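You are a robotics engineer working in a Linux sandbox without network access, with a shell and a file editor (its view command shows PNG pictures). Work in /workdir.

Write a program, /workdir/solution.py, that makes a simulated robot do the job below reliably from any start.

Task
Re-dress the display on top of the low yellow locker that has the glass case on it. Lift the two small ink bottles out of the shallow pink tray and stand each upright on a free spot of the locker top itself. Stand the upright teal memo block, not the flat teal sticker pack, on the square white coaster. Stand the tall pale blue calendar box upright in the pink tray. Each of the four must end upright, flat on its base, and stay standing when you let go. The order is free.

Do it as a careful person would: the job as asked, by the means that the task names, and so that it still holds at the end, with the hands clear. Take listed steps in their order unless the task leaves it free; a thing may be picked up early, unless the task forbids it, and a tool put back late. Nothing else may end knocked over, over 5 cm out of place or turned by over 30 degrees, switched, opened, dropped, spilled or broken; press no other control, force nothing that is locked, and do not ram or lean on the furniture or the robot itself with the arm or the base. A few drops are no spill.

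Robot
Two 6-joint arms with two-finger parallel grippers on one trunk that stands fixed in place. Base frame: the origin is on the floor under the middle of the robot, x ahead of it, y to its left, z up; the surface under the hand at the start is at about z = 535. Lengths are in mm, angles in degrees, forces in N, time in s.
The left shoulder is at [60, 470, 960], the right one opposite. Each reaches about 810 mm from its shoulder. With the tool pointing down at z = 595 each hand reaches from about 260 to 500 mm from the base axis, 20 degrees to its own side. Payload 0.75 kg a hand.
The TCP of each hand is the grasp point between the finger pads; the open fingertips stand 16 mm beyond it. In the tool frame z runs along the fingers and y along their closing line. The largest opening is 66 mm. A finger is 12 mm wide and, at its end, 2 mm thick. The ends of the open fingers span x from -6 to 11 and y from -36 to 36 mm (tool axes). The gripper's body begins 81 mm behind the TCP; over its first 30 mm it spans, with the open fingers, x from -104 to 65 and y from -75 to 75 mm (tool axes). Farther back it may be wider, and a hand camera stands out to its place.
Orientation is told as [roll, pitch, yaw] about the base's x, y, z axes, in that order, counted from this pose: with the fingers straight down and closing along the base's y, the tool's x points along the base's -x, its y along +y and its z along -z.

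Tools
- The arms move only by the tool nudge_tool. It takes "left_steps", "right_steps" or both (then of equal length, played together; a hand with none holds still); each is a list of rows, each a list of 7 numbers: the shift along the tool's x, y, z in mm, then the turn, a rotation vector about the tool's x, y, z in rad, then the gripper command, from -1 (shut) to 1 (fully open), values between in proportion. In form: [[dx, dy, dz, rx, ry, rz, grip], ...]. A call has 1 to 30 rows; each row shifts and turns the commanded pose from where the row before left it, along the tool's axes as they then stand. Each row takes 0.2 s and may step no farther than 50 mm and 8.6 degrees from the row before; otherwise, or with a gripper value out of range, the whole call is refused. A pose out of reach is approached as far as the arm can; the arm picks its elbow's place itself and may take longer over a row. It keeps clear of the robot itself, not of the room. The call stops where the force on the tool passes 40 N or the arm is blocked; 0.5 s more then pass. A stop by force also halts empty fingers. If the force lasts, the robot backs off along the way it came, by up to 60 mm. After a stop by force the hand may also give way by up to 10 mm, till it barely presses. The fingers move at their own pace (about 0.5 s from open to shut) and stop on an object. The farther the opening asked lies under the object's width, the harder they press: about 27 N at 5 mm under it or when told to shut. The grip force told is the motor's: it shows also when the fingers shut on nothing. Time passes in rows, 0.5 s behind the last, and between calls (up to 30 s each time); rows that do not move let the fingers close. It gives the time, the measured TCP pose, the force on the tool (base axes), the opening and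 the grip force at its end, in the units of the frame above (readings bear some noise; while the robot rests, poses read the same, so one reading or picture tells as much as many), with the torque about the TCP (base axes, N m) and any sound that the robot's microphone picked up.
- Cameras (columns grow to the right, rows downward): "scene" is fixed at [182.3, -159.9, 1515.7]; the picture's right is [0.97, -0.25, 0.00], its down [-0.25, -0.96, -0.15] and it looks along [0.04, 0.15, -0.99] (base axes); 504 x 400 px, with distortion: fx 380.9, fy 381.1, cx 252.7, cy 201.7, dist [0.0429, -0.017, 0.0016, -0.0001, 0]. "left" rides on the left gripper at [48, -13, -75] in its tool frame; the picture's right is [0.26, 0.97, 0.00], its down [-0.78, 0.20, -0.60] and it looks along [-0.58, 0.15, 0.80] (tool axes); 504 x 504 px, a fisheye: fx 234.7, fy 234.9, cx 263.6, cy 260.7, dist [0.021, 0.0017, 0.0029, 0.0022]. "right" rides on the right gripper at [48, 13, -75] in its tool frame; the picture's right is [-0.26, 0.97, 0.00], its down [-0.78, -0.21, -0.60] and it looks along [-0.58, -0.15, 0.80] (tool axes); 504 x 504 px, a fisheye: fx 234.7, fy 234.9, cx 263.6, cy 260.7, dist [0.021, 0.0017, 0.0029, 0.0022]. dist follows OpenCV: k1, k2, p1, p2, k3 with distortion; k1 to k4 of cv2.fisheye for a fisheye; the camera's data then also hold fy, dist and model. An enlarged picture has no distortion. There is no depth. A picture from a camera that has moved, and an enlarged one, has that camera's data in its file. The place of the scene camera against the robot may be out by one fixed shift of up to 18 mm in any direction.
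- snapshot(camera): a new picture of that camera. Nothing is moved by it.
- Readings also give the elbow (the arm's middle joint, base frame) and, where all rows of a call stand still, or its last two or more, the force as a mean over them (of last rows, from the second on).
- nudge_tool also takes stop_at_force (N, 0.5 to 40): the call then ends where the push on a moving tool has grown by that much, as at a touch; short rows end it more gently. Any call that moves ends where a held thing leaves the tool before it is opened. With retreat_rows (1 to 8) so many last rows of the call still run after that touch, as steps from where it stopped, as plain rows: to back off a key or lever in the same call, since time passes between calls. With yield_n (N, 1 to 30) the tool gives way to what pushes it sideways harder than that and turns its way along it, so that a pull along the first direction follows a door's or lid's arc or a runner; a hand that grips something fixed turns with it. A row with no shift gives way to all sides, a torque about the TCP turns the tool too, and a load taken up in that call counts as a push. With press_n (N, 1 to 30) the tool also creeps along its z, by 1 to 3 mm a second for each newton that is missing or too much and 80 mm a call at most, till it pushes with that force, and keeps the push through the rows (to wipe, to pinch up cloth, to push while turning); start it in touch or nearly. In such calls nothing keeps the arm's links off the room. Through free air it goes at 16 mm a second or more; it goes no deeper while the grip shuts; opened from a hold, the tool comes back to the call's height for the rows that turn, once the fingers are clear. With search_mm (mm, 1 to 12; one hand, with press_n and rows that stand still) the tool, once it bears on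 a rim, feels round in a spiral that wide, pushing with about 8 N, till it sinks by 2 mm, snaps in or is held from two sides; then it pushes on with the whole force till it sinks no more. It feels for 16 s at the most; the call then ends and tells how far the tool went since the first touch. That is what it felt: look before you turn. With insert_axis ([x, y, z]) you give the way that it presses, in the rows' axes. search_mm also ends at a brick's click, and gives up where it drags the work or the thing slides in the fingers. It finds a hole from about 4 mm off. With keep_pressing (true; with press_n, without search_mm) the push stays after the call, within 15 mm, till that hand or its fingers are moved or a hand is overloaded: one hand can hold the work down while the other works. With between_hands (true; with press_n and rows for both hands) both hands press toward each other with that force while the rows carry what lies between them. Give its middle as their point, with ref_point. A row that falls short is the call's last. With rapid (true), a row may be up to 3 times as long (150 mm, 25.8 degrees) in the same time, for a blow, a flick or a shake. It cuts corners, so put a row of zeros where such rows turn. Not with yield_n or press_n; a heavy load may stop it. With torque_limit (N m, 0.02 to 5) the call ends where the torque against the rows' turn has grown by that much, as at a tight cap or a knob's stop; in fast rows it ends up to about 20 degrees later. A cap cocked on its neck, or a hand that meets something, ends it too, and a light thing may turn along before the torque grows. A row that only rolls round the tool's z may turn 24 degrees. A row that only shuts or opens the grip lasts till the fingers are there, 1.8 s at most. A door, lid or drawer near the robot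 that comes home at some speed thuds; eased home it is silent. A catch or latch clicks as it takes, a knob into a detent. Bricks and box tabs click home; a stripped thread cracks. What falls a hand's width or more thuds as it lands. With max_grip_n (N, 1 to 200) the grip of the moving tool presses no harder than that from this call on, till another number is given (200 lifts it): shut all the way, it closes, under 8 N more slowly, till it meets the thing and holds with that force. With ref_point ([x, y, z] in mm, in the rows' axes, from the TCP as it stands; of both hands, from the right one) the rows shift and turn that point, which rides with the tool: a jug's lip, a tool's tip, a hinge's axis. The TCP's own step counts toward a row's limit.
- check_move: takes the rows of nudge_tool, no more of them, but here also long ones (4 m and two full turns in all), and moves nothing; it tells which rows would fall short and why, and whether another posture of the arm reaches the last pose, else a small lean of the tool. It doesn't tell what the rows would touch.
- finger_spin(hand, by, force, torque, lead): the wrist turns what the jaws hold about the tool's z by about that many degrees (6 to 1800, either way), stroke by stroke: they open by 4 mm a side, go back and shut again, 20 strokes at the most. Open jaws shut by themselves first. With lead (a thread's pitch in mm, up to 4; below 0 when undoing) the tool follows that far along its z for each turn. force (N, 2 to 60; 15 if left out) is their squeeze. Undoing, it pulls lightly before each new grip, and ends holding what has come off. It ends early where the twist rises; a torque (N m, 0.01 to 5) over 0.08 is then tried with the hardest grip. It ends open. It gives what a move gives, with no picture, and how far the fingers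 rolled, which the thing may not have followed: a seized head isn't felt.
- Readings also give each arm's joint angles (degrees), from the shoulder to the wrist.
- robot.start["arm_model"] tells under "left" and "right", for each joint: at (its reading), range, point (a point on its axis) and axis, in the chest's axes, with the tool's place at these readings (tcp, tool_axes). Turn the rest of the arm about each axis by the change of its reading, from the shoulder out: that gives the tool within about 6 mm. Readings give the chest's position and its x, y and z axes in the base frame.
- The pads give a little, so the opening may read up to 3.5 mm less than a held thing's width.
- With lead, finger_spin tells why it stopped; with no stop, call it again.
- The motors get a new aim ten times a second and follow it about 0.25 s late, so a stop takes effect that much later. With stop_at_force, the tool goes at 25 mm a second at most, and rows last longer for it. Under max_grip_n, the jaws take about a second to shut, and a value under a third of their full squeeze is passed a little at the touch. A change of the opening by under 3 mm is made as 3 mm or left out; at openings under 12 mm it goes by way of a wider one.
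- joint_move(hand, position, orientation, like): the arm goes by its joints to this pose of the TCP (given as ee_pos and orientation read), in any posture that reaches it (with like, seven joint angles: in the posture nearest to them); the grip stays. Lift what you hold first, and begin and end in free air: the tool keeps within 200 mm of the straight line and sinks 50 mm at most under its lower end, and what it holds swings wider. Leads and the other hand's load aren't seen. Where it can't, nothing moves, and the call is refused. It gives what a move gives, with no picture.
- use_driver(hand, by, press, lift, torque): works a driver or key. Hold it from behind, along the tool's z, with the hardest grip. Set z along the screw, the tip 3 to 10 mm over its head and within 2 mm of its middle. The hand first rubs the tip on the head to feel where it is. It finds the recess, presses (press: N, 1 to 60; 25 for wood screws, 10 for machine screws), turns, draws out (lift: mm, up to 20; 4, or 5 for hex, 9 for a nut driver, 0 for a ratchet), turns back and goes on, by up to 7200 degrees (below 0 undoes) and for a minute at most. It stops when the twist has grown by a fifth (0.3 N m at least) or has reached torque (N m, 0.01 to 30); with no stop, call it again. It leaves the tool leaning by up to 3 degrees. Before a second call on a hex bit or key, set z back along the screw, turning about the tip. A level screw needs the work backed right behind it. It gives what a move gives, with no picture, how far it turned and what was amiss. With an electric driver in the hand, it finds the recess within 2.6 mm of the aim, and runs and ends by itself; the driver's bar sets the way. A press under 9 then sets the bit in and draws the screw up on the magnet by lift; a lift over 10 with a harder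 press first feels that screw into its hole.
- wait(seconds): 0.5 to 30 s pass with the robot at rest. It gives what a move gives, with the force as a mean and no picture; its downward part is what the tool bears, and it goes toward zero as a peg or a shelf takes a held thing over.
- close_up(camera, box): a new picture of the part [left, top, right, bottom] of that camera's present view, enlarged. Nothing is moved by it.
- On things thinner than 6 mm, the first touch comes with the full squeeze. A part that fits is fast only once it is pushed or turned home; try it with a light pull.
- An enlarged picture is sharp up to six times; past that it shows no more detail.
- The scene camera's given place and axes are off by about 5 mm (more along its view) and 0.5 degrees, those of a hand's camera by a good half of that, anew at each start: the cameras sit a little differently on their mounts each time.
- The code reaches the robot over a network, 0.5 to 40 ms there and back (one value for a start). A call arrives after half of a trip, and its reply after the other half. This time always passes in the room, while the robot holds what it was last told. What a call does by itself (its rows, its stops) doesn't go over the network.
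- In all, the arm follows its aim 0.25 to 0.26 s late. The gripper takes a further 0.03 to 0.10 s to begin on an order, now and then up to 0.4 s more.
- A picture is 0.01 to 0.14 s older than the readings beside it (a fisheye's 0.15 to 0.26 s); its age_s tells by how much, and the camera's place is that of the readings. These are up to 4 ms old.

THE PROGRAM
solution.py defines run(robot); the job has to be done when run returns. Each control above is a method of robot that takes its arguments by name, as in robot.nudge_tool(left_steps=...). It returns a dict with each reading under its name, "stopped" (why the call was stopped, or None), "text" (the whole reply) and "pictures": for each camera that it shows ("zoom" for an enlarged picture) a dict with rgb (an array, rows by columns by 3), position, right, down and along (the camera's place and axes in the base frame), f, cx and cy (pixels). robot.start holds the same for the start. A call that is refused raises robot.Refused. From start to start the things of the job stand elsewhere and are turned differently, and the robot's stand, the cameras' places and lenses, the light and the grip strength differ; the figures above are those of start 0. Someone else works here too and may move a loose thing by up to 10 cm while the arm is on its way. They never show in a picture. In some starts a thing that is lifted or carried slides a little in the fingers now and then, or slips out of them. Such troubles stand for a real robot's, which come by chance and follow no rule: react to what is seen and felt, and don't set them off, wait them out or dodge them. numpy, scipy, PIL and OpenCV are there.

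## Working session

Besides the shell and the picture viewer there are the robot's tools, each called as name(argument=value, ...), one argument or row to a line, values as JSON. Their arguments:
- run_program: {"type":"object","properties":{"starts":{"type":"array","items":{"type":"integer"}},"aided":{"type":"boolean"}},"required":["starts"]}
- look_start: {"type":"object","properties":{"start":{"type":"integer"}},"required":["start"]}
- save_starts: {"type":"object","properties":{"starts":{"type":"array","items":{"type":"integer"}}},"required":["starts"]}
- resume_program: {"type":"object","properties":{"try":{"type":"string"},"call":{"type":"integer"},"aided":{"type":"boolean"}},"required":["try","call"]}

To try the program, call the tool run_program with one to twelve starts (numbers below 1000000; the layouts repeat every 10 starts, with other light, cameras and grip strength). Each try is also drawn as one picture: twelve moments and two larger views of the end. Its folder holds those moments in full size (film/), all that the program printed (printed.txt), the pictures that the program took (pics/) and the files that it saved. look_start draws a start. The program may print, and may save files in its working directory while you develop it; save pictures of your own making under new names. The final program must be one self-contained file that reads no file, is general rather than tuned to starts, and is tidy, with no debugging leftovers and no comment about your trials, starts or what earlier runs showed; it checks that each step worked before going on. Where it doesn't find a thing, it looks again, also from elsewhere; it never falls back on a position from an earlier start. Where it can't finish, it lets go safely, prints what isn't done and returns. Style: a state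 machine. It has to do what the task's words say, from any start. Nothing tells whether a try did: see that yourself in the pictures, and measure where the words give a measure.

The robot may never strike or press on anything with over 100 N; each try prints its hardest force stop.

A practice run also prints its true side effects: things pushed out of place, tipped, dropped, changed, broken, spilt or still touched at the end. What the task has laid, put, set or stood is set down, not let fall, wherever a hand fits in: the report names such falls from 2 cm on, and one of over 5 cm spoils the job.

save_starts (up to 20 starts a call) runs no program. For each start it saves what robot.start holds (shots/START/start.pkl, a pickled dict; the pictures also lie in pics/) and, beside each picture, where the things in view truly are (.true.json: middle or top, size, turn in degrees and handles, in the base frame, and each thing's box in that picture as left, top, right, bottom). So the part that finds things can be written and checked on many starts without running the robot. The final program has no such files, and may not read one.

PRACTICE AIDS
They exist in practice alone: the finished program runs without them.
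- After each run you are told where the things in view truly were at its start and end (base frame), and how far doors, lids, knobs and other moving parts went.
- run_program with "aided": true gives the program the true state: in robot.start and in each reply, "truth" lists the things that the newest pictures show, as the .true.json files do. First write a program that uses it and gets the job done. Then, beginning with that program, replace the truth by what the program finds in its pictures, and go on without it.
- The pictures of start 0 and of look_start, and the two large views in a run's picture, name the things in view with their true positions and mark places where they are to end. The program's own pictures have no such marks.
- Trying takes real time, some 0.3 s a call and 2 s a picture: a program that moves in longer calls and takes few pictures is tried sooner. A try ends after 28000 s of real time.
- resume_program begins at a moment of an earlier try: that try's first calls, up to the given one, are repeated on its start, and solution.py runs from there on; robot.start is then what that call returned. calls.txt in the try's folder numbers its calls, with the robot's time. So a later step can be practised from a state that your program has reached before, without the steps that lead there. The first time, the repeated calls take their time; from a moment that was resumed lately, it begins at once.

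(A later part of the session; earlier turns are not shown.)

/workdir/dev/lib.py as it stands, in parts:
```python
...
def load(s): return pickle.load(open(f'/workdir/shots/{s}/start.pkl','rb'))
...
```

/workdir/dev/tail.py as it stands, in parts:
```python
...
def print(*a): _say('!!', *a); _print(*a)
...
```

run_program(
  starts=[1063,1049,1037,1026,1057,1080,1021,1008,1099,1040,1077,1041],
  aided=true,
)

```text
start 1063: the program ran to its end; ended at 448 s after 246 calls; force stops 0; side effects: none; picture: runs/029_start1063/film.png
truly, at the start (base frame, mm): ink bottle middle [293.0, -82.0, 567.0], turned 95.0 degrees; near locker top top [420.0, -140.0, 535.0], turned -90.0 degrees; ink bottle middle [363.0, -76.0, 567.0], turned 95.0 degrees; memo block middle [556.0, 268.0, 585.0], turned -60.0 degrees; coaster middle [398.0, 67.0, 537.0], turned -93.0 degrees; boxed desk calendar middle [421.0, -223.0, 590.0], turned -171.0 degrees; nib drying tray middle [328.0, -79.0, 542.0], turned -175.0 degrees; wooden bookmark middle [520.0, 85.0, 640.0], turned -90.0 degrees; wooden bookmark middle [523.0, 85.0, 640.0], turned -90.0 degrees; wooden bookmark middle [526.0, 85.0, 640.0], turned -90.0 degrees; display glass middle [510.0, 85.0, 600.0], turned 0.0 degrees; sticker pack middle [433.0, 216.0, 539.0], turned -90.0 degrees; candy pouch middle [655.0, -212.0, 750.0], turned -91.0 degrees; potted plant middle [723.0, 242.0, 767.0], turned 85.0 degrees; potted plant middle [648.0, -238.0, 1022.0], turned 61.0 degrees; wooden bookmark middle [569.0, -24.0, 633.0], turned -90.0 degrees
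truly, at the end (base frame, mm): ink bottle middle [358.0, -209.0, 563.0], turned 22.0 degrees; near locker top top [420.0, -140.0, 535.0], turned -90.0 degrees; ink bottle middle [326.0, -362.0, 563.0], turned 3.0 degrees; memo block middle [399.0, 66.0, 589.0], turned -92.0 degrees; coaster middle [398.0, 67.0, 537.0], turned -93.0 degrees; boxed desk calendar middle [327.0, -77.0, 594.0], turned -176.0 degrees; nib drying tray middle [328.0, -78.0, 542.0], turned -176.0 degrees; glass display case lid middle [459.0, -580.0, 633.0], turned to -0.0 degrees (shut 0.0, open 100.0); guest book middle [390.0, 500.0, 559.0], turned -86.0 degrees; enamel pin box middle [410.0, -440.0, 554.0], turned -91.0 degrees; guest book middle [390.0, 500.0, 543.0], turned -90.0 degrees; enamel pin box middle [440.0, -530.0, 571.0], turned -85.0 degrees; enamel pin box middle [490.0, -440.0, 574.0], turned -88.0 degrees; glass display case middle [460.0, -580.0, 582.0], turned -90.0 degrees; sticker pack middle [461.0, 333.0, 539.0], turned -75.0 degrees; enamel pin box middle [420.0, -630.0, 546.0], turned -96.0 degrees
truly, parts that move: glass display case lid turns from 0 (shut) to 100 (open) degrees: -0 at the start, -0 to -0 on the way, -0 at the end; near locker second door turns from 0 (shut) to 105 (open) degrees: 0 at the start, 0 to 0 on the way, 0 at the end; near locker third door turns from 0 (shut) to 105 (open) degrees: 0 at the start, 0 to 0 on the way, 0 at the end
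carry: the right arm stopped: stopped in row 5 (right hand): the held thing left the tool; the commanded pose is now the measured one
No safe grasp for the black-capped bottle as it is seen to stand.
No safe grasp for the black-capped bottle as it is seen to stand.
approach: the black-capped bottle is not seen where it should be

start 1049: the program ran to its end; ended at 263 s after 149 calls; force stops 0; side effects: none; picture: runs/029_start1049/film.png
truly, at the start (base frame, mm): ink bottle middle [319.0, -79.0, 567.0], turned 110.0 degrees; near locker top top [420.0, -140.0, 535.0], turned -90.0 degrees; ink bottle middle [385.0, -55.0, 567.0], turned 110.0 degrees; memo block middle [552.0, 197.0, 585.0], turned 29.0 degrees; coaster middle [361.0, 82.0, 537.0], turned -10.0 degrees; boxed desk calendar middle [530.0, -156.0, 590.0], turned 84.0 degrees; nib drying tray middle [352.0, -67.0, 542.0], turned -160.0 degrees; candy pouch middle [655.0, -212.0, 750.0], turned -91.0 degrees; wooden bookmark middle [520.0, 85.0, 640.0], turned -90.0 degrees; wooden bookmark middle [523.0, 85.0, 640.0], turned -90.0 degrees; wooden bookmark middle [526.0, 85.0, 640.0], turned -90.0 degrees; potted plant middle [723.0, 242.0, 767.0], turned 85.0 degrees; display glass middle [510.0, 85.0, 600.0], turned 0.0 degrees; candy pouch middle [654.0, -84.0, 750.0], turned -89.0 degrees; candy pouch middle [721.0, -217.0, 750.0], turned -91.0 degrees; sticker pack middle [433.0, 216.0, 539.0], turned -90.0 degrees
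truly, at the end (base frame, mm): ink bottle middle [345.0, -202.0, 563.0], turned -10.0 degrees; near locker top top [420.0, -140.0, 535.0], turned -90.0 degrees; ink bottle middle [439.0, -285.0, 563.0], turned 51.0 degrees; memo block middle [361.0, 82.0, 589.0], turned 35.0 degrees; coaster middle [361.0, 82.0, 537.0], turned -10.0 degrees; boxed desk calendar middle [353.0, -66.0, 594.0], turned 20.0 degrees; nib drying tray middle [352.0, -67.0, 542.0], turned -160.0 degrees; glass display case lid middle [459.0, -580.0, 633.0], turned to -0.0 degrees (shut 0.0, open 100.0); enamel pin box middle [410.0, -440.0, 554.0], turned -91.0 degrees; guest book middle [390.0, 500.0, 559.0], turned -86.0 degrees; enamel pin box middle [440.0, -530.0, 571.0], turned -85.0 degrees; enamel pin box middle [490.0, -440.0, 574.0], turned -88.0 degrees; guest book middle [390.0, 500.0, 543.0], turned -90.0 degrees; glass display case middle [460.0, -580.0, 582.0], turned -90.0 degrees; enamel pin box middle [420.0, -630.0, 546.0], turned -96.0 degrees; sticker pack middle [461.0, 333.0, 539.0], turned -75.0 degrees
truly, parts that move: glass display case lid turns from 0 (shut) to 100 (open) degrees: -0 at the start, -0 to -0 on the way, -0 at the end; near locker second door turns from 0 (shut) to 105 (open) degrees: 0 at the start, 0 to 0 on the way, 0 at the end; near locker third door turns from 0 (shut) to 105 (open) degrees: 0 at the start, 0 to 0 on the way, 0 at the end

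start 1037: the program ran to its end; ended at 263 s after 152 calls; force stops 0; side effects: none; picture: runs/029_start1037/film.png
truly, at the start (base frame, mm): ink bottle middle [493.0, -204.0, 567.0], turned -107.0 degrees; near locker top top [370.0, -190.0, 535.0], turned -90.0 degrees; ink bottle middle [425.0, -184.0, 567.0], turned -107.0 degrees; memo block middle [505.0, 268.0, 585.0], turned -82.0 degrees; coaster middle [262.0, 7.0, 537.0], turned 61.0 degrees; boxed desk calendar middle [314.0, -291.0, 590.0], turned 110.0 degrees; nib drying tray middle [459.0, -194.0, 542.0], turned -17.0 degrees; wooden bookmark middle [470.0, 35.0, 640.0], turned -90.0 degrees; wooden bookmark middle [473.0, 35.0, 640.0], turned -90.0 degrees; wooden bookmark middle [476.0, 35.0, 640.0], turned -90.0 degrees; candy pouch middle [605.0, -262.0, 750.0], turned -91.0 degrees; potted plant middle [598.0, -288.0, 1022.0], turned 61.0 degrees; display glass middle [460.0, 35.0, 600.0], turned 0.0 degrees; candy pouch middle [604.0, -134.0, 750.0], turned -89.0 degrees; wooden bookmark middle [519.0, -74.0, 633.0], turned -90.0 degrees; wooden bookmark middle [521.0, -74.0, 632.0], turned -90.0 degrees
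truly, at the end (base frame, mm): ink bottle middle [470.0, -356.0, 563.0], turned -165.0 degrees; near locker top top [370.0, -190.0, 535.0], turned -90.0 degrees; ink bottle middle [311.0, -150.0, 563.0], turned -137.0 degrees; memo block middle [262.0, 6.0, 589.0], turned -164.0 degrees; coaster middle [262.0, 7.0, 537.0], turned 61.0 degrees; boxed desk calendar middle [460.0, -193.0, 594.0], turned 163.0 degrees; nib drying tray middle [459.0, -194.0, 542.0], turned -17.0 degrees; guest book middle [340.0, 450.0, 559.0], turned -86.0 degrees; glass display case lid middle [409.0, -630.0, 633.0], turned to -0.0 degrees (shut 0.0, open 100.0); enamel pin box middle [360.0, -490.0, 554.0], turned -91.0 degrees; guest book middle [340.0, 450.0, 543.0], turned -90.0 degrees; enamel pin box middle [440.0, -490.0, 574.0], turned -88.0 degrees; enamel pin box middle [390.0, -580.0, 571.0], turned -85.0 degrees; prompt card deck middle [530.0, 425.0, 589.0], turned -90.0 degrees; glass display case middle [410.0, -630.0, 582.0], turned -90.0 degrees; prompt card deck middle [530.0, 515.0, 589.0], turned -90.0 degrees
truly, parts that move: glass display case lid turns from 0 (shut) to 100 (open) degrees: -0 at the start, -0 to -0 on the way, -0 at the end; near locker second door turns from 0 (shut) to 105 (open) degrees: 0 at the start, 0 to 0 on the way, 0 at the end; near locker third door turns from 0 (shut) to 105 (open) degrees: 0 at the start, 0 to 0 on the way, 0 at the end

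start 1026: the program ran to its end; ended at 262 s after 154 calls; force stops 0; side effects: none; picture: runs/029_start1026/film.png
truly, at the start (base frame, mm): ink bottle middle [297.0, -181.0, 567.0], turned 140.0 degrees; near locker top top [370.0, -190.0, 535.0], turned -90.0 degrees; ink bottle middle [341.0, -127.0, 567.0], turned 140.0 degrees; memo block middle [500.0, 175.0, 585.0], turned 142.0 degrees; coaster middle [262.0, 108.0, 537.0], turned -139.0 degrees; boxed desk calendar middle [383.0, -326.0, 590.0], turned -164.0 degrees; nib drying tray middle [319.0, -154.0, 542.0], turned -130.0 degrees; candy pouch middle [605.0, -262.0, 750.0], turned -91.0 degrees; wooden bookmark middle [470.0, 35.0, 640.0], turned -90.0 degrees; wooden bookmark middle [473.0, 35.0, 640.0], turned -90.0 degrees; wooden bookmark middle [476.0, 35.0, 640.0], turned -90.0 degrees; candy pouch middle [604.0, -134.0, 750.0], turned -89.0 degrees; candy pouch middle [671.0, -267.0, 750.0], turned -91.0 degrees; display glass middle [460.0, 35.0, 600.0], turned 0.0 degrees; candy pouch middle [671.0, -129.0, 750.0], turned -94.0 degrees; sticker pack middle [383.0, 166.0, 539.0], turned -90.0 degrees
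truly, at the end (base frame, mm): ink bottle middle [274.0, -49.0, 563.0], turned 18.0 degrees; near locker top top [370.0, -190.0, 535.0], turned -90.0 degrees; ink bottle middle [466.0, -193.0, 563.0], turned 169.0 degrees; memo block middle [262.0, 106.0, 589.0], turned 41.0 degrees; coaster middle [263.0, 106.0, 537.0], turned -139.0 degrees; boxed desk calendar middle [319.0, -153.0, 594.0], turned -130.0 degrees; nib drying tray middle [319.0, -154.0, 542.0], turned -130.0 degrees; guest book middle [340.0, 450.0, 559.0], turned -86.0 degrees; guest book middle [340.0, 450.0, 543.0], turned -90.0 degrees; enamel pin box middle [360.0, -490.0, 554.0], turned -91.0 degrees; glass display case lid middle [409.0, -630.0, 633.0], turned to -0.0 degrees (shut 0.0, open 100.0); enamel pin box middle [440.0, -490.0, 574.0], turned -88.0 degrees; enamel pin box middle [390.0, -580.0, 571.0], turned -85.0 degrees; sticker pack middle [411.0, 283.0, 539.0], turned -75.0 degrees; card display tray middle [530.0, 470.0, 600.0], turned -90.0 degrees; glass display case middle [410.0, -630.0, 582.0], turned -90.0 degrees
truly, parts that move: glass display case lid turns from 0 (shut) to 100 (open) degrees: -0 at the start, -0 to -0 on the way, -0 at the end; near locker second door turns from 0 (shut) to 105 (open) degrees: 0 at the start, 0 to 0 on the way, 0 at the end

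start 1057: the program ran to its end; ended at 286 s after 162 calls; force stops 0; side effects: none; picture: runs/029_start1057/film.png
truly, at the start (base frame, mm): ink bottle middle [493.0, -204.0, 567.0], turned -107.0 degrees; near locker top top [370.0, -190.0, 535.0], turned -90.0 degrees; ink bottle middle [425.0, -184.0, 567.0], turned -107.0 degrees; memo block middle [505.0, 268.0, 585.0], turned -82.0 degrees; coaster middle [262.0, 7.0, 537.0], turned 61.0 degrees; boxed desk calendar middle [314.0, -291.0, 590.0], turned 110.0 degrees; nib drying tray middle [459.0, -194.0, 542.0], turned -17.0 degrees; wooden bookmark middle [470.0, 35.0, 640.0], turned -90.0 degrees; wooden bookmark middle [473.0, 35.0, 640.0], turned -90.0 degrees; wooden bookmark middle [476.0, 35.0, 640.0], turned -90.0 degrees; candy pouch middle [605.0, -262.0, 750.0], turned -91.0 degrees; candy pouch middle [604.0, -134.0, 750.0], turned -89.0 degrees; potted plant middle [598.0, -288.0, 1022.0], turned 61.0 degrees; display glass middle [460.0, 35.0, 600.0], turned 0.0 degrees; wooden bookmark middle [519.0, -74.0, 633.0], turned -90.0 degrees; candy pouch middle [604.0, -117.0, 1055.0], turned -91.0 degrees
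truly, at the end (base frame, mm): ink bottle middle [472.0, -354.0, 563.0], turned -166.0 degrees; near locker top top [370.0, -190.0, 535.0], turned -90.0 degrees; ink bottle middle [330.0, -117.0, 563.0], turned -106.0 degrees; memo block middle [263.0, 5.0, 589.0], turned -164.0 degrees; coaster middle [262.0, 6.0, 537.0], turned 61.0 degrees; boxed desk calendar middle [461.0, -191.0, 594.0], turned 163.0 degrees; nib drying tray middle [459.0, -194.0, 542.0], turned -17.0 degrees; guest book middle [340.0, 450.0, 559.0], turned -86.0 degrees; guest book middle [340.0, 450.0, 543.0], turned -90.0 degrees; enamel pin box middle [360.0, -490.0, 554.0], turned -91.0 degrees; glass display case lid middle [409.0, -630.0, 633.0], turned to -0.0 degrees (shut 0.0, open 100.0); enamel pin box middle [440.0, -490.0, 574.0], turned -88.0 degrees; enamel pin box middle [390.0, -580.0, 571.0], turned -85.0 degrees; prompt card deck middle [530.0, 425.0, 589.0], turned -90.0 degrees; prompt card deck middle [530.0, 515.0, 589.0], turned -90.0 degrees; glass display case middle [410.0, -630.0, 582.0], turned -90.0 degrees
truly, parts that move: glass display case lid turns from 0 (shut) to 100 (open) degrees: -0 at the start, -0 to -0 on the way, -0 at the end; near locker second door turns from 0 (shut) to 105 (open) degrees: 0 at the start, 0 to 0 on the way, 0 at the end; near locker third door turns from 0 (shut) to 105 (open) degrees: 0 at the start, 0 to 0 on the way, 0 at the end

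start 1080: the program ran to its end; ended at 323 s after 188 calls; force stops 1, the hardest at 53 N; side effects: none; picture: runs/029_start1080/film.png
truly, at the start (base frame, mm): ink bottle middle [375.0, -190.0, 567.0], turned -166.0 degrees; near locker top top [370.0, -190.0, 535.0], turned -90.0 degrees; ink bottle middle [357.0, -122.0, 567.0], turned -166.0 degrees; memo block middle [470.0, 173.0, 585.0], turned 67.0 degrees; coaster middle [270.0, 66.0, 537.0], turned -160.0 degrees; boxed desk calendar middle [297.0, -354.0, 590.0], turned 4.0 degrees; nib drying tray middle [366.0, -156.0, 542.0], turned -76.0 degrees; candy pouch middle [605.0, -262.0, 750.0], turned -91.0 degrees; wooden bookmark middle [470.0, 35.0, 640.0], turned -90.0 degrees; wooden bookmark middle [473.0, 35.0, 640.0], turned -90.0 degrees; wooden bookmark middle [476.0, 35.0, 640.0], turned -90.0 degrees; potted plant middle [598.0, -288.0, 1022.0], turned 61.0 degrees; display glass middle [460.0, 35.0, 600.0], turned 0.0 degrees; candy pouch middle [604.0, -134.0, 750.0], turned -89.0 degrees; candy pouch middle [671.0, -267.0, 750.0], turned -91.0 degrees; sticker pack middle [383.0, 166.0, 539.0], turned -90.0 degrees
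truly, at the end (base frame, mm): ink bottle middle [438.0, -340.0, 563.0], turned 75.0 degrees; near locker top top [370.0, -190.0, 535.0], turned -90.0 degrees; ink bottle middle [468.0, -259.0, 563.0], turned 163.0 degrees; memo block middle [271.0, 64.0, 589.0], turned 21.0 degrees; coaster middle [271.0, 65.0, 537.0], turned -160.0 degrees; boxed desk calendar middle [366.0, -154.0, 594.0], turned 104.0 degrees; nib drying tray middle [366.0, -156.0, 542.0], turned -75.0 degrees; guest book middle [340.0, 450.0, 559.0], turned -86.0 degrees; glass display case lid middle [409.0, -630.0, 633.0], turned to -0.0 degrees (shut 0.0, open 100.0); enamel pin box middle [360.0, -490.0, 554.0], turned -91.0 degrees; enamel pin box middle [440.0, -490.0, 574.0], turned -88.0 degrees; guest book middle [340.0, 450.0, 543.0], turned -90.0 degrees; enamel pin box middle [390.0, -580.0, 571.0], turned -85.0 degrees; prompt card deck middle [530.0, 425.0, 589.0], turned -90.0 degrees; prompt card deck middle [530.0, 515.0, 589.0], turned -90.0 degrees; glass display case middle [410.0, -630.0, 582.0], turned -90.0 degrees
truly, parts that move: glass display case lid turns from 0 (shut) to 100 (open) degrees: -0 at the start, -0 to -0 on the way, -0 at the end; near locker third door turns from 0 (shut) to 105 (open) degrees: 0 at the start, 0 to 0 on the way, 0 at the end; near locker second door turns from 0 (shut) to 105 (open) degrees: 0 at the start, 0 to 0 on the way, 0 at the end
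release: the right arm stopped: stopped in row 1 (right hand): the force on the tool passed its limit at 53 N (the readings are from after the stop); the commanded pose is now the measured one
lift: the white-capped bottle does not sit in the fingers as it did

start 1021: the program ran to its end; ended at 362 s after 206 calls; force stops 0; side effects: none; picture: runs/029_start1021/film.png
truly, at the start (base frame, mm): ink bottle middle [381.0, -101.0, 567.0], turned -131.0 degrees; near locker top top [420.0, -140.0, 535.0], turned -90.0 degrees; ink bottle middle [329.0, -55.0, 567.0], turned -131.0 degrees; memo block middle [538.0, 235.0, 585.0], turned 161.0 degrees; coaster middle [315.0, 111.0, 537.0], turned 70.0 degrees; boxed desk calendar middle [477.0, -250.0, 590.0], turned 158.0 degrees; nib drying tray middle [355.0, -78.0, 542.0], turned -41.0 degrees; wooden bookmark middle [520.0, 85.0, 640.0], turned -90.0 degrees; wooden bookmark middle [523.0, 85.0, 640.0], turned -90.0 degrees; wooden bookmark middle [526.0, 85.0, 640.0], turned -90.0 degrees; candy pouch middle [655.0, -212.0, 750.0], turned -91.0 degrees; display glass middle [510.0, 85.0, 600.0], turned 0.0 degrees; sticker pack middle [433.0, 216.0, 539.0], turned -90.0 degrees; wooden bookmark middle [569.0, -24.0, 633.0], turned -90.0 degrees; wooden bookmark middle [571.0, -24.0, 632.0], turned -90.0 degrees; wooden bookmark middle [574.0, -24.0, 633.0], turned -90.0 degrees
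truly, at the end (base frame, mm): ink bottle middle [334.0, -255.0, 563.0], turned 49.0 degrees; near locker top top [420.0, -140.0, 535.0], turned -90.0 degrees; ink bottle middle [324.0, -321.0, 563.0], turned 78.0 degrees; memo block middle [315.0, 109.0, 589.0], turned 71.0 degrees; coaster middle [315.0, 111.0, 537.0], turned 70.0 degrees; boxed desk calendar middle [355.0, -77.0, 594.0], turned 139.0 degrees; nib drying tray middle [355.0, -78.0, 542.0], turned -41.0 degrees; guest book middle [390.0, 500.0, 559.0], turned -86.0 degrees; glass display case lid middle [459.0, -580.0, 633.0], turned to -0.0 degrees (shut 0.0, open 100.0); enamel pin box middle [410.0, -440.0, 554.0], turned -91.0 degrees; guest book middle [390.0, 500.0, 543.0], turned -90.0 degrees; enamel pin box middle [440.0, -530.0, 571.0], turned -85.0 degrees; enamel pin box middle [490.0, -440.0, 574.0], turned -88.0 degrees; glass display case middle [460.0, -580.0, 582.0], turned -90.0 degrees; sticker pack middle [461.0, 333.0, 539.0], turned -75.0 degrees; enamel pin box middle [420.0, -630.0, 546.0], turned -96.0 degrees
truly, parts that move: glass display case lid turns from 0 (shut) to 100 (open) degrees: -0 at the start, -0 to -0 on the way, -0 at the end; near locker second door turns from 0 (shut) to 105 (open) degrees: 0 at the start, 0 to 0 on the way, 0 at the end; near locker third door turns from 0 (shut) to 105 (open) degrees: 0 at the start, 0 to 0 on the way, 0 at the end; near locker third latch turns from 90 (shut) to 0 (open) degrees: 0 at the start, 0 to 0 on the way, 0 at the end
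lift: the black-capped bottle does not sit in the fingers as it did
line_up: the white-capped bottle does not sit in the fingers as it did

start 1008: the program ran to its end; ended at 374 s after 201 calls; force stops 0; side effects: none; picture: runs/029_start1008/film.png
truly, at the start (base frame, mm): ink bottle middle [324.0, -121.0, 567.0], turned -15.0 degrees; near locker top top [370.0, -190.0, 535.0], turned -90.0 degrees; ink bottle middle [306.0, -189.0, 567.0], turned -15.0 degrees; memo block middle [525.0, 169.0, 585.0], turned -150.0 degrees; coaster middle [276.0, 33.0, 537.0], turned -150.0 degrees; boxed desk calendar middle [474.0, -329.0, 590.0], turned 38.0 degrees; nib drying tray middle [315.0, -155.0, 542.0], turned 75.0 degrees; candy pouch middle [605.0, -262.0, 750.0], turned -91.0 degrees; candy pouch middle [671.0, -267.0, 750.0], turned -91.0 degrees; candy pouch middle [604.0, -134.0, 750.0], turned -89.0 degrees; potted plant middle [598.0, -288.0, 1022.0], turned 61.0 degrees; candy pouch middle [671.0, -129.0, 750.0], turned -94.0 degrees; enamel pin box middle [440.0, -490.0, 574.0], turned -88.0 degrees; wooden bookmark middle [470.0, 35.0, 640.0], turned -90.0 degrees; wooden bookmark middle [473.0, 35.0, 640.0], turned -90.0 degrees; wooden bookmark middle [476.0, 35.0, 640.0], turned -90.0 degrees
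truly, at the end (base frame, mm): ink bottle middle [432.0, -230.0, 563.0], turned -72.0 degrees; near locker top top [370.0, -190.0, 535.0], turned -90.0 degrees; ink bottle middle [288.0, -310.0, 563.0], turned -45.0 degrees; memo block middle [278.0, 32.0, 589.0], turned 74.0 degrees; coaster middle [276.0, 32.0, 537.0], turned -150.0 degrees; boxed desk calendar middle [318.0, -152.0, 594.0], turned 75.0 degrees; nib drying tray middle [316.0, -155.0, 542.0], turned 75.0 degrees; guest book middle [340.0, 450.0, 559.0], turned -86.0 degrees; glass display case lid middle [409.0, -630.0, 633.0], turned to -0.0 degrees (shut 0.0, open 100.0); enamel pin box middle [360.0, -490.0, 554.0], turned -91.0 degrees; guest book middle [340.0, 450.0, 543.0], turned -90.0 degrees; enamel pin box middle [440.0, -490.0, 574.0], turned -88.0 degrees; enamel pin box middle [390.0, -580.0, 571.0], turned -85.0 degrees; prompt card deck middle [530.0, 425.0, 589.0], turned -90.0 degrees; glass display case middle [410.0, -630.0, 582.0], turned -90.0 degrees; prompt card deck middle [530.0, 515.0, 589.0], turned -90.0 degrees
truly, parts that move: glass display case lid turns from 0 (shut) to 100 (open) degrees: -0 at the start, -0 to -0 on the way, -0 at the end; near locker third door turns from 0 (shut) to 105 (open) degrees: 0 at the start, 0 to 0 on the way, 0 at the end; near locker second door turns from 0 (shut) to 105 (open) degrees: 0 at the start, 0 to 0 on the way, 0 at the end
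lift: the black-capped bottle does not sit in the fingers as it did
carry: the right arm stopped: stopped in row 7 (right hand): the held thing left the tool; the commanded pose is now the measured one

start 1099: the program ran to its end; ended at 273 s after 150 calls; force stops 0; side effects: none; picture: runs/029_start1099/film.png
truly, at the start (base frame, mm): ink bottle middle [319.0, -79.0, 567.0], turned 110.0 degrees; near locker top top [420.0, -140.0, 535.0], turned -90.0 degrees; ink bottle middle [385.0, -55.0, 567.0], turned 110.0 degrees; memo block middle [552.0, 197.0, 585.0], turned 29.0 degrees; coaster middle [361.0, 82.0, 537.0], turned -10.0 degrees; boxed desk calendar middle [530.0, -156.0, 590.0], turned 84.0 degrees; nib drying tray middle [352.0, -67.0, 542.0], turned -160.0 degrees; wooden bookmark middle [520.0, 85.0, 640.0], turned -90.0 degrees; wooden bookmark middle [523.0, 85.0, 640.0], turned -90.0 degrees; wooden bookmark middle [526.0, 85.0, 640.0], turned -90.0 degrees; candy pouch middle [655.0, -212.0, 750.0], turned -91.0 degrees; display glass middle [510.0, 85.0, 600.0], turned 0.0 degrees; candy pouch middle [654.0, -84.0, 750.0], turned -89.0 degrees; wooden bookmark middle [569.0, -24.0, 633.0], turned -90.0 degrees; enamel pin box middle [410.0, -440.0, 554.0], turned -91.0 degrees; wooden bookmark middle [571.0, -24.0, 632.0], turned -90.0 degrees
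truly, at the end (base frame, mm): ink bottle middle [427.0, -264.0, 563.0], turned -5.0 degrees; near locker top top [420.0, -140.0, 535.0], turned -90.0 degrees; ink bottle middle [347.0, -217.0, 563.0], turned 21.0 degrees; memo block middle [361.0, 82.0, 589.0], turned 34.0 degrees; coaster middle [361.0, 82.0, 537.0], turned -10.0 degrees; boxed desk calendar middle [352.0, -65.0, 594.0], turned 20.0 degrees; nib drying tray middle [352.0, -67.0, 542.0], turned -160.0 degrees; guest book middle [390.0, 500.0, 559.0], turned -86.0 degrees; glass display case lid middle [459.0, -580.0, 633.0], turned to -0.0 degrees (shut 0.0, open 100.0); guest book middle [390.0, 500.0, 543.0], turned -90.0 degrees; enamel pin box middle [410.0, -440.0, 554.0], turned -91.0 degrees; enamel pin box middle [440.0, -530.0, 571.0], turned -85.0 degrees; enamel pin box middle [490.0, -440.0, 574.0], turned -88.0 degrees; glass display case middle [460.0, -580.0, 582.0], turned -90.0 degrees; sticker pack middle [461.0, 333.0, 539.0], turned -75.0 degrees; prompt card deck middle [580.0, 475.0, 589.0], turned -90.0 degrees
truly, parts that move: glass display case lid turns from 0 (shut) to 100 (open) degrees: -0 at the start, -0 to -0 on the way, -0 at the end; near locker second door turns from 0 (shut) to 105 (open) degrees: 0 at the start, 0 to 0 on the way, 0 at the end; near locker third door turns from 0 (shut) to 105 (open) degrees: 0 at the start, 0 to 0 on the way, 0 at the end

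start 1040: the program ran to its end; ended at 271 s after 154 calls; force stops 0; side effects: none; picture: runs/029_start1040/film.png
truly, at the start (base frame, mm): ink bottle middle [375.0, -190.0, 567.0], turned -166.0 degrees; near locker top top [370.0, -190.0, 535.0], turned -90.0 degrees; ink bottle middle [357.0, -122.0, 567.0], turned -166.0 degrees; memo block middle [470.0, 173.0, 585.0], turned 67.0 degrees; coaster middle [270.0, 66.0, 537.0], turned -160.0 degrees; boxed desk calendar middle [297.0, -354.0, 590.0], turned 4.0 degrees; nib drying tray middle [366.0, -156.0, 542.0], turned -76.0 degrees; wooden bookmark middle [470.0, 35.0, 640.0], turned -90.0 degrees; wooden bookmark middle [473.0, 35.0, 640.0], turned -90.0 degrees; wooden bookmark middle [476.0, 35.0, 640.0], turned -90.0 degrees; potted plant middle [673.0, 192.0, 767.0], turned 85.0 degrees; candy pouch middle [605.0, -262.0, 750.0], turned -91.0 degrees; greeting card middle [693.0, 168.0, 978.0], turned -90.0 degrees; greeting card middle [696.0, 166.0, 978.0], turned -90.0 degrees; display glass middle [460.0, 35.0, 600.0], turned 0.0 degrees; wooden bookmark middle [519.0, -74.0, 633.0], turned -90.0 degrees
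truly, at the end (base frame, mm): ink bottle middle [427.0, -320.0, 563.0], turned -105.0 degrees; near locker top top [370.0, -190.0, 535.0], turned -90.0 degrees; ink bottle middle [285.0, -48.0, 563.0], turned -165.0 degrees; memo block middle [271.0, 64.0, 589.0], turned 20.0 degrees; coaster middle [271.0, 65.0, 537.0], turned -160.0 degrees; boxed desk calendar middle [368.0, -155.0, 594.0], turned 105.0 degrees; nib drying tray middle [366.0, -156.0, 542.0], turned -76.0 degrees; guest book middle [340.0, 450.0, 559.0], turned -86.0 degrees; glass display case lid middle [409.0, -630.0, 633.0], turned to -0.0 degrees (shut 0.0, open 100.0); enamel pin box middle [360.0, -490.0, 554.0], turned -91.0 degrees; guest book middle [340.0, 450.0, 543.0], turned -90.0 degrees; enamel pin box middle [440.0, -490.0, 574.0], turned -88.0 degrees; enamel pin box middle [390.0, -580.0, 571.0], turned -85.0 degrees; prompt card deck middle [530.0, 425.0, 589.0], turned -90.0 degrees; glass display case middle [410.0, -630.0, 582.0], turned -90.0 degrees; prompt card deck middle [530.0, 515.0, 589.0], turned -90.0 degrees
truly, parts that move: glass display case lid turns from 0 (shut) to 100 (open) degrees: -0 at the start, -0 to -0 on the way, -0 at the end; near locker third door turns from 0 (shut) to 105 (open) degrees: 0 at the start, 0 to 0 on the way, 0 at the end; near locker second door turns from 0 (shut) to 105 (open) degrees: 0 at the start, 0 to 0 on the way, 0 at the end

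start 1077: the program ran to its end; ended at 362 s after 203 calls; force stops 0; side effects: none; picture: runs/029_start1077/film.png
truly, at the start (base frame, mm): ink bottle middle [493.0, -204.0, 567.0], turned -107.0 degrees; near locker top top [370.0, -190.0, 535.0], turned -90.0 degrees; ink bottle middle [425.0, -184.0, 567.0], turned -107.0 degrees; memo block middle [505.0, 268.0, 585.0], turned -82.0 degrees; coaster middle [262.0, 7.0, 537.0], turned 61.0 degrees; boxed desk calendar middle [314.0, -291.0, 590.0], turned 110.0 degrees; nib drying tray middle [459.0, -194.0, 542.0], turned -17.0 degrees; candy pouch middle [605.0, -262.0, 750.0], turned -91.0 degrees; candy pouch middle [671.0, -267.0, 750.0], turned -91.0 degrees; wooden bookmark middle [470.0, 35.0, 640.0], turned -90.0 degrees; candy pouch middle [604.0, -134.0, 750.0], turned -89.0 degrees; wooden bookmark middle [473.0, 35.0, 640.0], turned -90.0 degrees; wooden bookmark middle [476.0, 35.0, 640.0], turned -90.0 degrees; enamel pin box middle [440.0, -490.0, 574.0], turned -88.0 degrees; display glass middle [460.0, 35.0, 600.0], turned 0.0 degrees; potted plant middle [598.0, -288.0, 1022.0], turned 61.0 degrees
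truly, at the end (base frame, mm): ink bottle middle [466.0, -347.0, 563.0], turned -176.0 degrees; near locker top top [370.0, -190.0, 535.0], turned -90.0 degrees; ink bottle middle [323.0, -125.0, 563.0], turned -107.0 degrees; memo block middle [262.0, 5.0, 589.0], turned -163.0 degrees; coaster middle [262.0, 7.0, 537.0], turned 61.0 degrees; boxed desk calendar middle [461.0, -191.0, 594.0], turned 163.0 degrees; nib drying tray middle [459.0, -194.0, 542.0], turned -17.0 degrees; guest book middle [340.0, 450.0, 559.0], turned -86.0 degrees; glass display case lid middle [409.0, -630.0, 633.0], turned to -0.0 degrees (shut 0.0, open 100.0); guest book middle [340.0, 450.0, 543.0], turned -90.0 degrees; enamel pin box middle [360.0, -490.0, 554.0], turned -91.0 degrees; enamel pin box middle [440.0, -490.0, 574.0], turned -88.0 degrees; enamel pin box middle [390.0, -580.0, 571.0], turned -85.0 degrees; prompt card deck middle [530.0, 425.0, 589.0], turned -90.0 degrees; glass display case middle [410.0, -630.0, 582.0], turned -90.0 degrees; sticker pack middle [411.0, 283.0, 539.0], turned -75.0 degrees
truly, parts that move: glass display case lid turns from 0 (shut) to 100 (open) degrees: -0 at the start, -0 to -0 on the way, -0 at the end; near locker second door turns from 0 (shut) to 105 (open) degrees: 0 at the start, 0 to 0 on the way, 0 at the end; near locker third door turns from 0 (shut) to 105 (open) degrees: 0 at the start, 0 to 0 on the way, 0 at the end
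lift: the black-capped bottle does not sit in the fingers as it did
carry: the right arm stopped: stopped in row 6 (right hand): the held thing left the tool; the commanded pose is now the measured one

start 1041: the program ran to its end; ended at 247 s after 146 calls; force stops 0; side effects: none; picture: runs/029_start1041/film.png
truly, at the start (base frame, mm): ink bottle middle [381.0, -101.0, 567.0], turned -131.0 degrees; near locker top top [420.0, -140.0, 535.0], turned -90.0 degrees; ink bottle middle [329.0, -55.0, 567.0], turned -131.0 degrees; memo block middle [538.0, 235.0, 585.0], turned 161.0 degrees; coaster middle [315.0, 111.0, 537.0], turned 70.0 degrees; boxed desk calendar middle [477.0, -250.0, 590.0], turned 158.0 degrees; nib drying tray middle [355.0, -78.0, 542.0], turned -41.0 degrees; wooden bookmark middle [520.0, 85.0, 640.0], turned -90.0 degrees; wooden bookmark middle [523.0, 85.0, 640.0], turned -90.0 degrees; wooden bookmark middle [526.0, 85.0, 640.0], turned -90.0 degrees; candy pouch middle [655.0, -212.0, 750.0], turned -91.0 degrees; display glass middle [510.0, 85.0, 600.0], turned 0.0 degrees; candy pouch middle [654.0, -84.0, 750.0], turned -89.0 degrees; sticker pack middle [433.0, 216.0, 539.0], turned -90.0 degrees; wooden bookmark middle [569.0, -24.0, 633.0], turned -90.0 degrees; wooden bookmark middle [571.0, -24.0, 632.0], turned -90.0 degrees
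truly, at the end (base frame, mm): ink bottle middle [326.0, -253.0, 563.0], turned -12.0 degrees; near locker top top [420.0, -140.0, 535.0], turned -90.0 degrees; ink bottle middle [327.0, -189.0, 563.0], turned 109.0 degrees; memo block middle [317.0, 109.0, 589.0], turned 71.0 degrees; coaster middle [315.0, 111.0, 537.0], turned 70.0 degrees; boxed desk calendar middle [355.0, -77.0, 594.0], turned 138.0 degrees; nib drying tray middle [355.0, -78.0, 542.0], turned -41.0 degrees; guest book middle [390.0, 500.0, 559.0], turned -86.0 degrees; glass display case lid middle [459.0, -580.0, 633.0], turned to -0.0 degrees (shut 0.0, open 100.0); guest book middle [390.0, 500.0, 543.0], turned -90.0 degrees; enamel pin box middle [410.0, -440.0, 554.0], turned -91.0 degrees; enamel pin box middle [440.0, -530.0, 571.0], turned -85.0 degrees; enamel pin box middle [490.0, -440.0, 574.0], turned -88.0 degrees; glass display case middle [460.0, -580.0, 582.0], turned -90.0 degrees; sticker pack middle [461.0, 333.0, 539.0], turned -75.0 degrees; prompt card deck middle [580.0, 475.0, 589.0], turned -90.0 degrees
truly, parts that move: glass display case lid turns from 0 (shut) to 100 (open) degrees: -0 at the start, -0 to -0 on the way, -0 at the end; near locker second door turns from 0 (shut) to 105 (open) degrees: 0 at the start, 0 to 0 on the way, 0 at the end; near locker third door turns from 0 (shut) to 105 (open) degrees: 0 at the start, 0 to 0 on the way, 0 at the end
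```

```bash
cd /workdir && cp -r src dev/src_029; python3 dev/bumps.py '029*' | cut -c1-220 | head -12; n=$(grep -n "!! release" runs/029*1080/log.txt | head -1 | cut -d: -f1); sed -n "$((n-32)),$((n+12))p" runs/029*1080/log.txt | grep -v route | sed 's/  */ /g' | cut -c1-180
```

```text
9_start1008 Fmax 33 
9_start1021 Fmax 23 
9_start1026 Fmax 26 #145-151 release/mem coaster [ 1. -2.  0.]
9_start1037 Fmax 24 
9_start1040 Fmax 25 
9_start1041 Fmax 23 
9_start1049 Fmax 24 
9_start1057 Fmax 28 
9_start1063 Fmax 23 
9_start1077 Fmax 24 
9_start1080 Fmax 26 
9_start1099 Fmax 23 
== carry
#20 move r 11 [ 371.2 -204.8 587.8] err [-1.1 1.1 -0.2 0.1 0.1 0.3] F [ 10.2 9.1 -15.6] w 41.0
#21 look r 0.2s [-17.3 10.9 8.8 1.3 -1. -6.2] loc 72/10 tra 100/27 bla 100/40 low 82/47 hold [ 0.9 -2. 24. 126.6 -126.7 -0.6]
#22 move r 11 [ 381.6 -229.9 587.8] err [ 0. 0.2 0.5 0.3 -0.1 0.1] F [ 11.4 9. -16.8] w 41.0
#23 look r 0.3s [-16.7 12.9 8.3 1.4 -1.1 -6.2] tra 100/33 cal 100/20 whi 77/21 bla 90/50 hold [ 0.9 -2. 24. 126.6 -126.6 -0.4]
#24 move r 11 [ 391.9 -255. 587.8] err [-0.6 0.6 1. -0.1 0.1 -0.4] F [ 4.8 2.8 -12.8] w 41.0
#25 look r 0.2s [-15. 14.7 8.3 1.6 -1.3 -6.2] tra 100/37 cal 94/34 bla 89/45 hold [ 0.9 -2. 24. 126.6 -126.5 -0.3]
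#26 move r 6 [ 407.5 -292.6 587.8] err [ 0.9 1.3 0.6 0.2 -0.2 -0.3] F [ 11.6 6. -15.4] w 41.0
#27 look r 0.3s [-14.2 13.5 8. 1.3 -1.4 -6.2] tra 100/29 cal 35/34 bla 89/45 hold [ 0.9 -2. 24.1 126.6 -126.5 -0.2]
#28 move r 6 [ 423.1 -330.2 587.8] err [1. 1.7 1.1 0.2 0.2 0.2] F [-13.3 -3.9 10.2] w 41.0
#29 look r 0.2s [-13.7 12.7 7.9 1.1 -1.5 -6.2] tra 100/10 cal 35/28 bla 80/50 hold [ 0.9 -2. 24.1 126.6 -126.4 -0.2]
== line_up
#30 move r 2 [ 423.3 -329.9 588.1] err [ 1.1 -0.6 -0.9 0.1 -0.1 -0. ] F [ 2. -0.6 4. ] w 41.0
#31 move r 3 [ 423.3 -329.9 577.1] err [-3.2 -1. -0.9 -0.2 0.4 0.2] F [-11.5 -4.8 10.5] w 41.0
#32 move r 2 [ 423.3 -329.9 577.1] err [-1. 0.5 -0.5 0.2 0. 0.1] F [-9.4 -3.8 5.3] w 41.0
#33 look r 0.2s [-13.7 12.6 7.7 1.1 -1.5 -6.2] cal 38/26 bla 81/38 hold [ 0.9 -2. 24.1 126.6 -126.5 -0.2]
== set_down
#34 move r 3 [ 423.3 -329.9 565.1] err [ 0.2 -0.1 1. 0. 0. -0.1] F [-11.7 -3.4 10.5] w 41.0
#35 look r 0.2s [-13.7 12.7 7.7 1.1 -1.5 -6.2] cal 27/22 bla 94/42 hold [ 0.8 -1.9 24.1 126.5 -126.5 -0.1]
#36 move r 4 [ 423.2 -329.9 562. ] err [ 0.3 -0.4 0.7 0.1 0. -0.2] F [-8.8 -4.2 11.4] w 41.0
#37 move r 4 [ 423.2 -329.9 558.6] err [ 0.5 0.3 0.8 -0. -0.1 0.2] F [-8. -3.9 9.9] w 41.0
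#38 move r 4 [ 423.2 -329.9 555.4] err [ 3.8 1.5 3.5 0.1 -0.6 0.2] F [-11.4 -4.2 20.8] w 41.0
== release
!! release: the right arm stopped: stopped in row 1 (right hand): the force on the tool passed its limit at 53 N (the readings are from after the stop); the commanded pose is now t
== recover
== try_again
#41 look r 0.2s [-13.7 12.7 7.5 1. -1.6 -6.2] cal 22/18 bla 79/57 hold [ 1.3 -1.9 23.8 126.5 -126.4 0.1]
== lift
#42 move r 5 [ 426.1 -337.1 587.9] err [-3.1 -0.8 -5.1 0. 0.2 0.1] F [ 11.3 3.5 -16.8] w 41.2
#43 move r 2 [ 426.1 -337.1 587.9] err [-2.3 -1.2 -0.1 -0.4 0.6 0.1] F [ 0.1 -0.9 -10.3] w 41.2
#44 move r 2 [ 426.1 -337.1 587.9] err [ 0.8 1.2 0.2 0.3 -0.1 -0.3] F [-6.5 -0.8 -6.4] w 41.2
#45 look r 0.2s [-13.8 12.5 7.6 1. -1.6 -6.2] cal 50/24 bla 80/47 hold [ 1.5 -1.9 23.6 126.5 -126.4 0.2]
== carry
```

```bash
cd /workdir && n=$(grep -n "!! carry" runs/029*1063/log.txt | head -1 | cut -d: -f1); sed -n "$((n-4)),\$p" runs/029*1063/log.txt | grep "!!\|^pick\|put bla\|look" | sed 's/  */ /g' | awk '/look/{if(!/bla/||/hold/)next; match($0,/bla [0-9]+\/[0-9]+/); print $1,$3,substr($0,RSTART,RLENGTH); next}{print substr($0,1,150)}' | head -70
```

```text
!! carry: the right arm stopped: stopped in row 5 (right hand): the held thing left the tool; the commanded pose is now the measured one
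 put black-capped bottle [ 312.3 -192.7 535. ] yaw 48 up 1.00 
 put black-capped bottle [ 312.8 -173.9 552. ] yaw 84 up 0.00 
#29 r bla 90/78
#31 s bla 95/57
pick black-capped bottle 0.9s cost 1000.0
!! No safe grasp for the black-capped bottle as it is seen to stand.
pick white-capped bottle 0.8s cost 23.8 right at [369.4 -76. 538.8] tool z [0.41, 0.02, -0.91] q [ 60.4 10.3 71.5 -51.6 24.6 -72.3]
 put black-capped bottle [ 311.2 -175.6 551.9] yaw 80 up -0.00 
#86 r bla 43/38
pick black-capped bottle 0.7s cost 1000.0
!! No safe grasp for the black-capped bottle as it is seen to stand.
pick calendar box 0.3s cost 1.2 right at [ 426.7 -224.4 535. ] tool z [-0.1, -0.02, -0.99] q [32.6 19.7 75.1 6.8 40.2 21.8]
#88 r bla 50/38
#91 r bla 63/26
#123 r bla 80/47
pick black-capped bottle 0.9s cost 152.0 right at [ 310.8 -175.3 552. ] tool z [-0.29, 0.12, -0.95] q [ 43.1 15.7 86.1 35.8 31.7 -156.4]
 put black-capped bottle [ 310.9 -174.8 552. ] yaw 81 up -0.00 
 put black-capped bottle [ 272. -168.1 552. ] yaw -99 up 0.00 
#126 r bla 42/45
!! approach: the black-capped bottle is not seen where it should be
 put black-capped bottle [ 262.4 -160.1 552. ] yaw -99 up -0.00 
 put black-capped bottle [ 279. -156. 535.] yaw -44 up 1.00 
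 put black-capped bottle [ 306.8 -170.9 552. ] yaw 84 up 0.00 
 put black-capped bottle [ 279. -156. 535.] yaw -20 up 1.00 
#130 r bla 40/47
 put black-capped bottle [ 312.8 -170.9 552. ] yaw 84 up 0.00 
#135 r bla 96/78
pick black-capped bottle 1.1s cost 150.8 right at [ 312.2 -174.1 551.9] tool z [-0.28, 0.18, -0.94] q [42.4 15.7 87.5 44. 29.6 14.9]
#137 r bla 100/40
#140 r bla 92/64
#143 r bla 88/64
 put black-capped bottle [ 312.2 -171.7 552. ] yaw 80 up -0.00 
 put black-capped bottle [ 417.2 -225.2 552. ] yaw 81 up 0.00 
 put black-capped bottle [ 420.8 -223.3 551.9] yaw 80 up -0.00 
#169 r bla 77/73
pick black-capped bottle 1.2s cost 32.3 right at [ 420.8 -223.3 551.9] tool z [0.58, -0.1, -0.81] q [ 50.3 11. 91.7 -104.8 32.1 -13.8]
#172 r bla 84/76
#174 r bla 94/90
#178 r bla 100/54
 put black-capped bottle [ 420.3 -226. 551.7] yaw 80 up -0.00 
 put black-capped bottle [ 363.5 -213.8 535. ] yaw 20 up 1.00 
#199 r bla 84/78
pick memo block 0.3s cost 5.2 left at [568.3 269.2 534.9] tool z [0.2, -0.36, -0.91] q [-15.8 12.7 64.5 -40.3 26.6 80.1]
#246 s bla 75/78
```

```bash
cd /workdir && python3 - <<'E'
import pickle,glob,numpy as np
np.set_printoptions(precision=2,suppress=True,linewidth=200)
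d=pickle.load(open(glob.glob('runs/029*1080/log.pkl')[0],'rb'))
for n in range(36,43):
    name,k,r=d['log'][n-1]
    if name=='snapshot':
        print(n,[(t['name'],t['centre'],t['yaw'],t['tilt']) for t in r['truth'] if 'ink' in t['name'] or 'calendar' in t['name']]); continue
    print(n,len(k['right_steps']),np.array(k['right_steps'][0]),r['time'],r['right_ee_pos'],r['right_orientation'],r['right_ft_force'],r['right_wrist_torque'],r['right_gripper_width'],r['right_grip_force'],r['right_joint angles'],r.get('sound'))
E
grep -A3 "^39\|^ *39" runs/029*1080/calls.txt | cut -c1-300 | head -5; SZ=450 COLS=2 python3 dev/show.py '029*1080' 35 41 | tail -1
```

```text
36 6 [ 0.17  0.12  0.61  0.   -0.   -0.   -1.  ] 74.2 [437.2, -343.0, 555.1] [-2.0, 0.5, -9.3] [-8.8, -4.2, 11.4] [-0.09, 0.38, -0.09] 41.0 33.3 [19.4, 64.5, 0.0, 94.7, -4.1, 22.2, 32.4] None
37 6 [ 0.17  0.29  0.61  0.   -0.   -0.   -1.  ] 76.0 [437.4, -342.3, 551.9] [-2.1, 0.4, -8.9] [-8.0, -3.9, 9.9] [-0.11, 0.32, -0.06] 41.0 32.7 [19.5, 65.1, 0.0, 94.2, -4.3, 22.1, 32.4] None
38 6 [ 0.05 -0.09  0.62 -0.    0.    0.   -1.  ] 77.7 [440.7, -341.1, 551.3] [-1.9, -0.1, -8.9] [-11.4, -4.2, 20.8] [0.18, 0.42, -0.05] 41.0 32.7 [19.5, 65.3, 0.0, 93.7, -4.5, 21.9, 32.6] None
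39 4 [0. 0. 0. 0. 0. 0. 1.] 78.4 [439.6, -348.6, 551.1] [-2.6, 0.6, -8.3] [7.0, 3.3, -6.9] [-0.11, 0.13, -0.08] 56.3 0.1 [18.7, 65.3, 0.0, 93.8, -5.2, 22.7, 31.8] None
40 4 [ 0.  0.  0.  0.  0.  0. -1.] 79.7 [439.9, -349.3, 551.3] [-2.7, 0.5, -8.5] [-1.9, -1.3, 0.0] [0.12, -0.25, -0.03] 41.2 32.9 [18.7, 65.3, 0.0, 93.8, -5.4, 22.7, 32.1] None
41 [('ink bottle', [437.0, -348.0, 563.0], 75.0, 0), ('ink bottle', [357.0, -122.0, 567.0], -166.0, 0), ('boxed desk calendar', [297.0, -354.0, 590.0], 4.0, 0)]
42 7 [ -4.08   1.66 -10.17  -0.01  -0.01   0.    -1.  ] 81.9 [436.9, -350.1, 575.5] [-2.7, 0.7, -8.4] [11.3, 3.5, -16.8] [0.15, -0.31, 0.03] 41.2 33.4 [18.7, 60.9, 0.0, 97.4, -5.2, 23.7, 31.7] None
39 78.4 s nudge_tool
40 79.7 s nudge_tool
41 79.7 s snapshot
42 81.9 s nudge_tool
```

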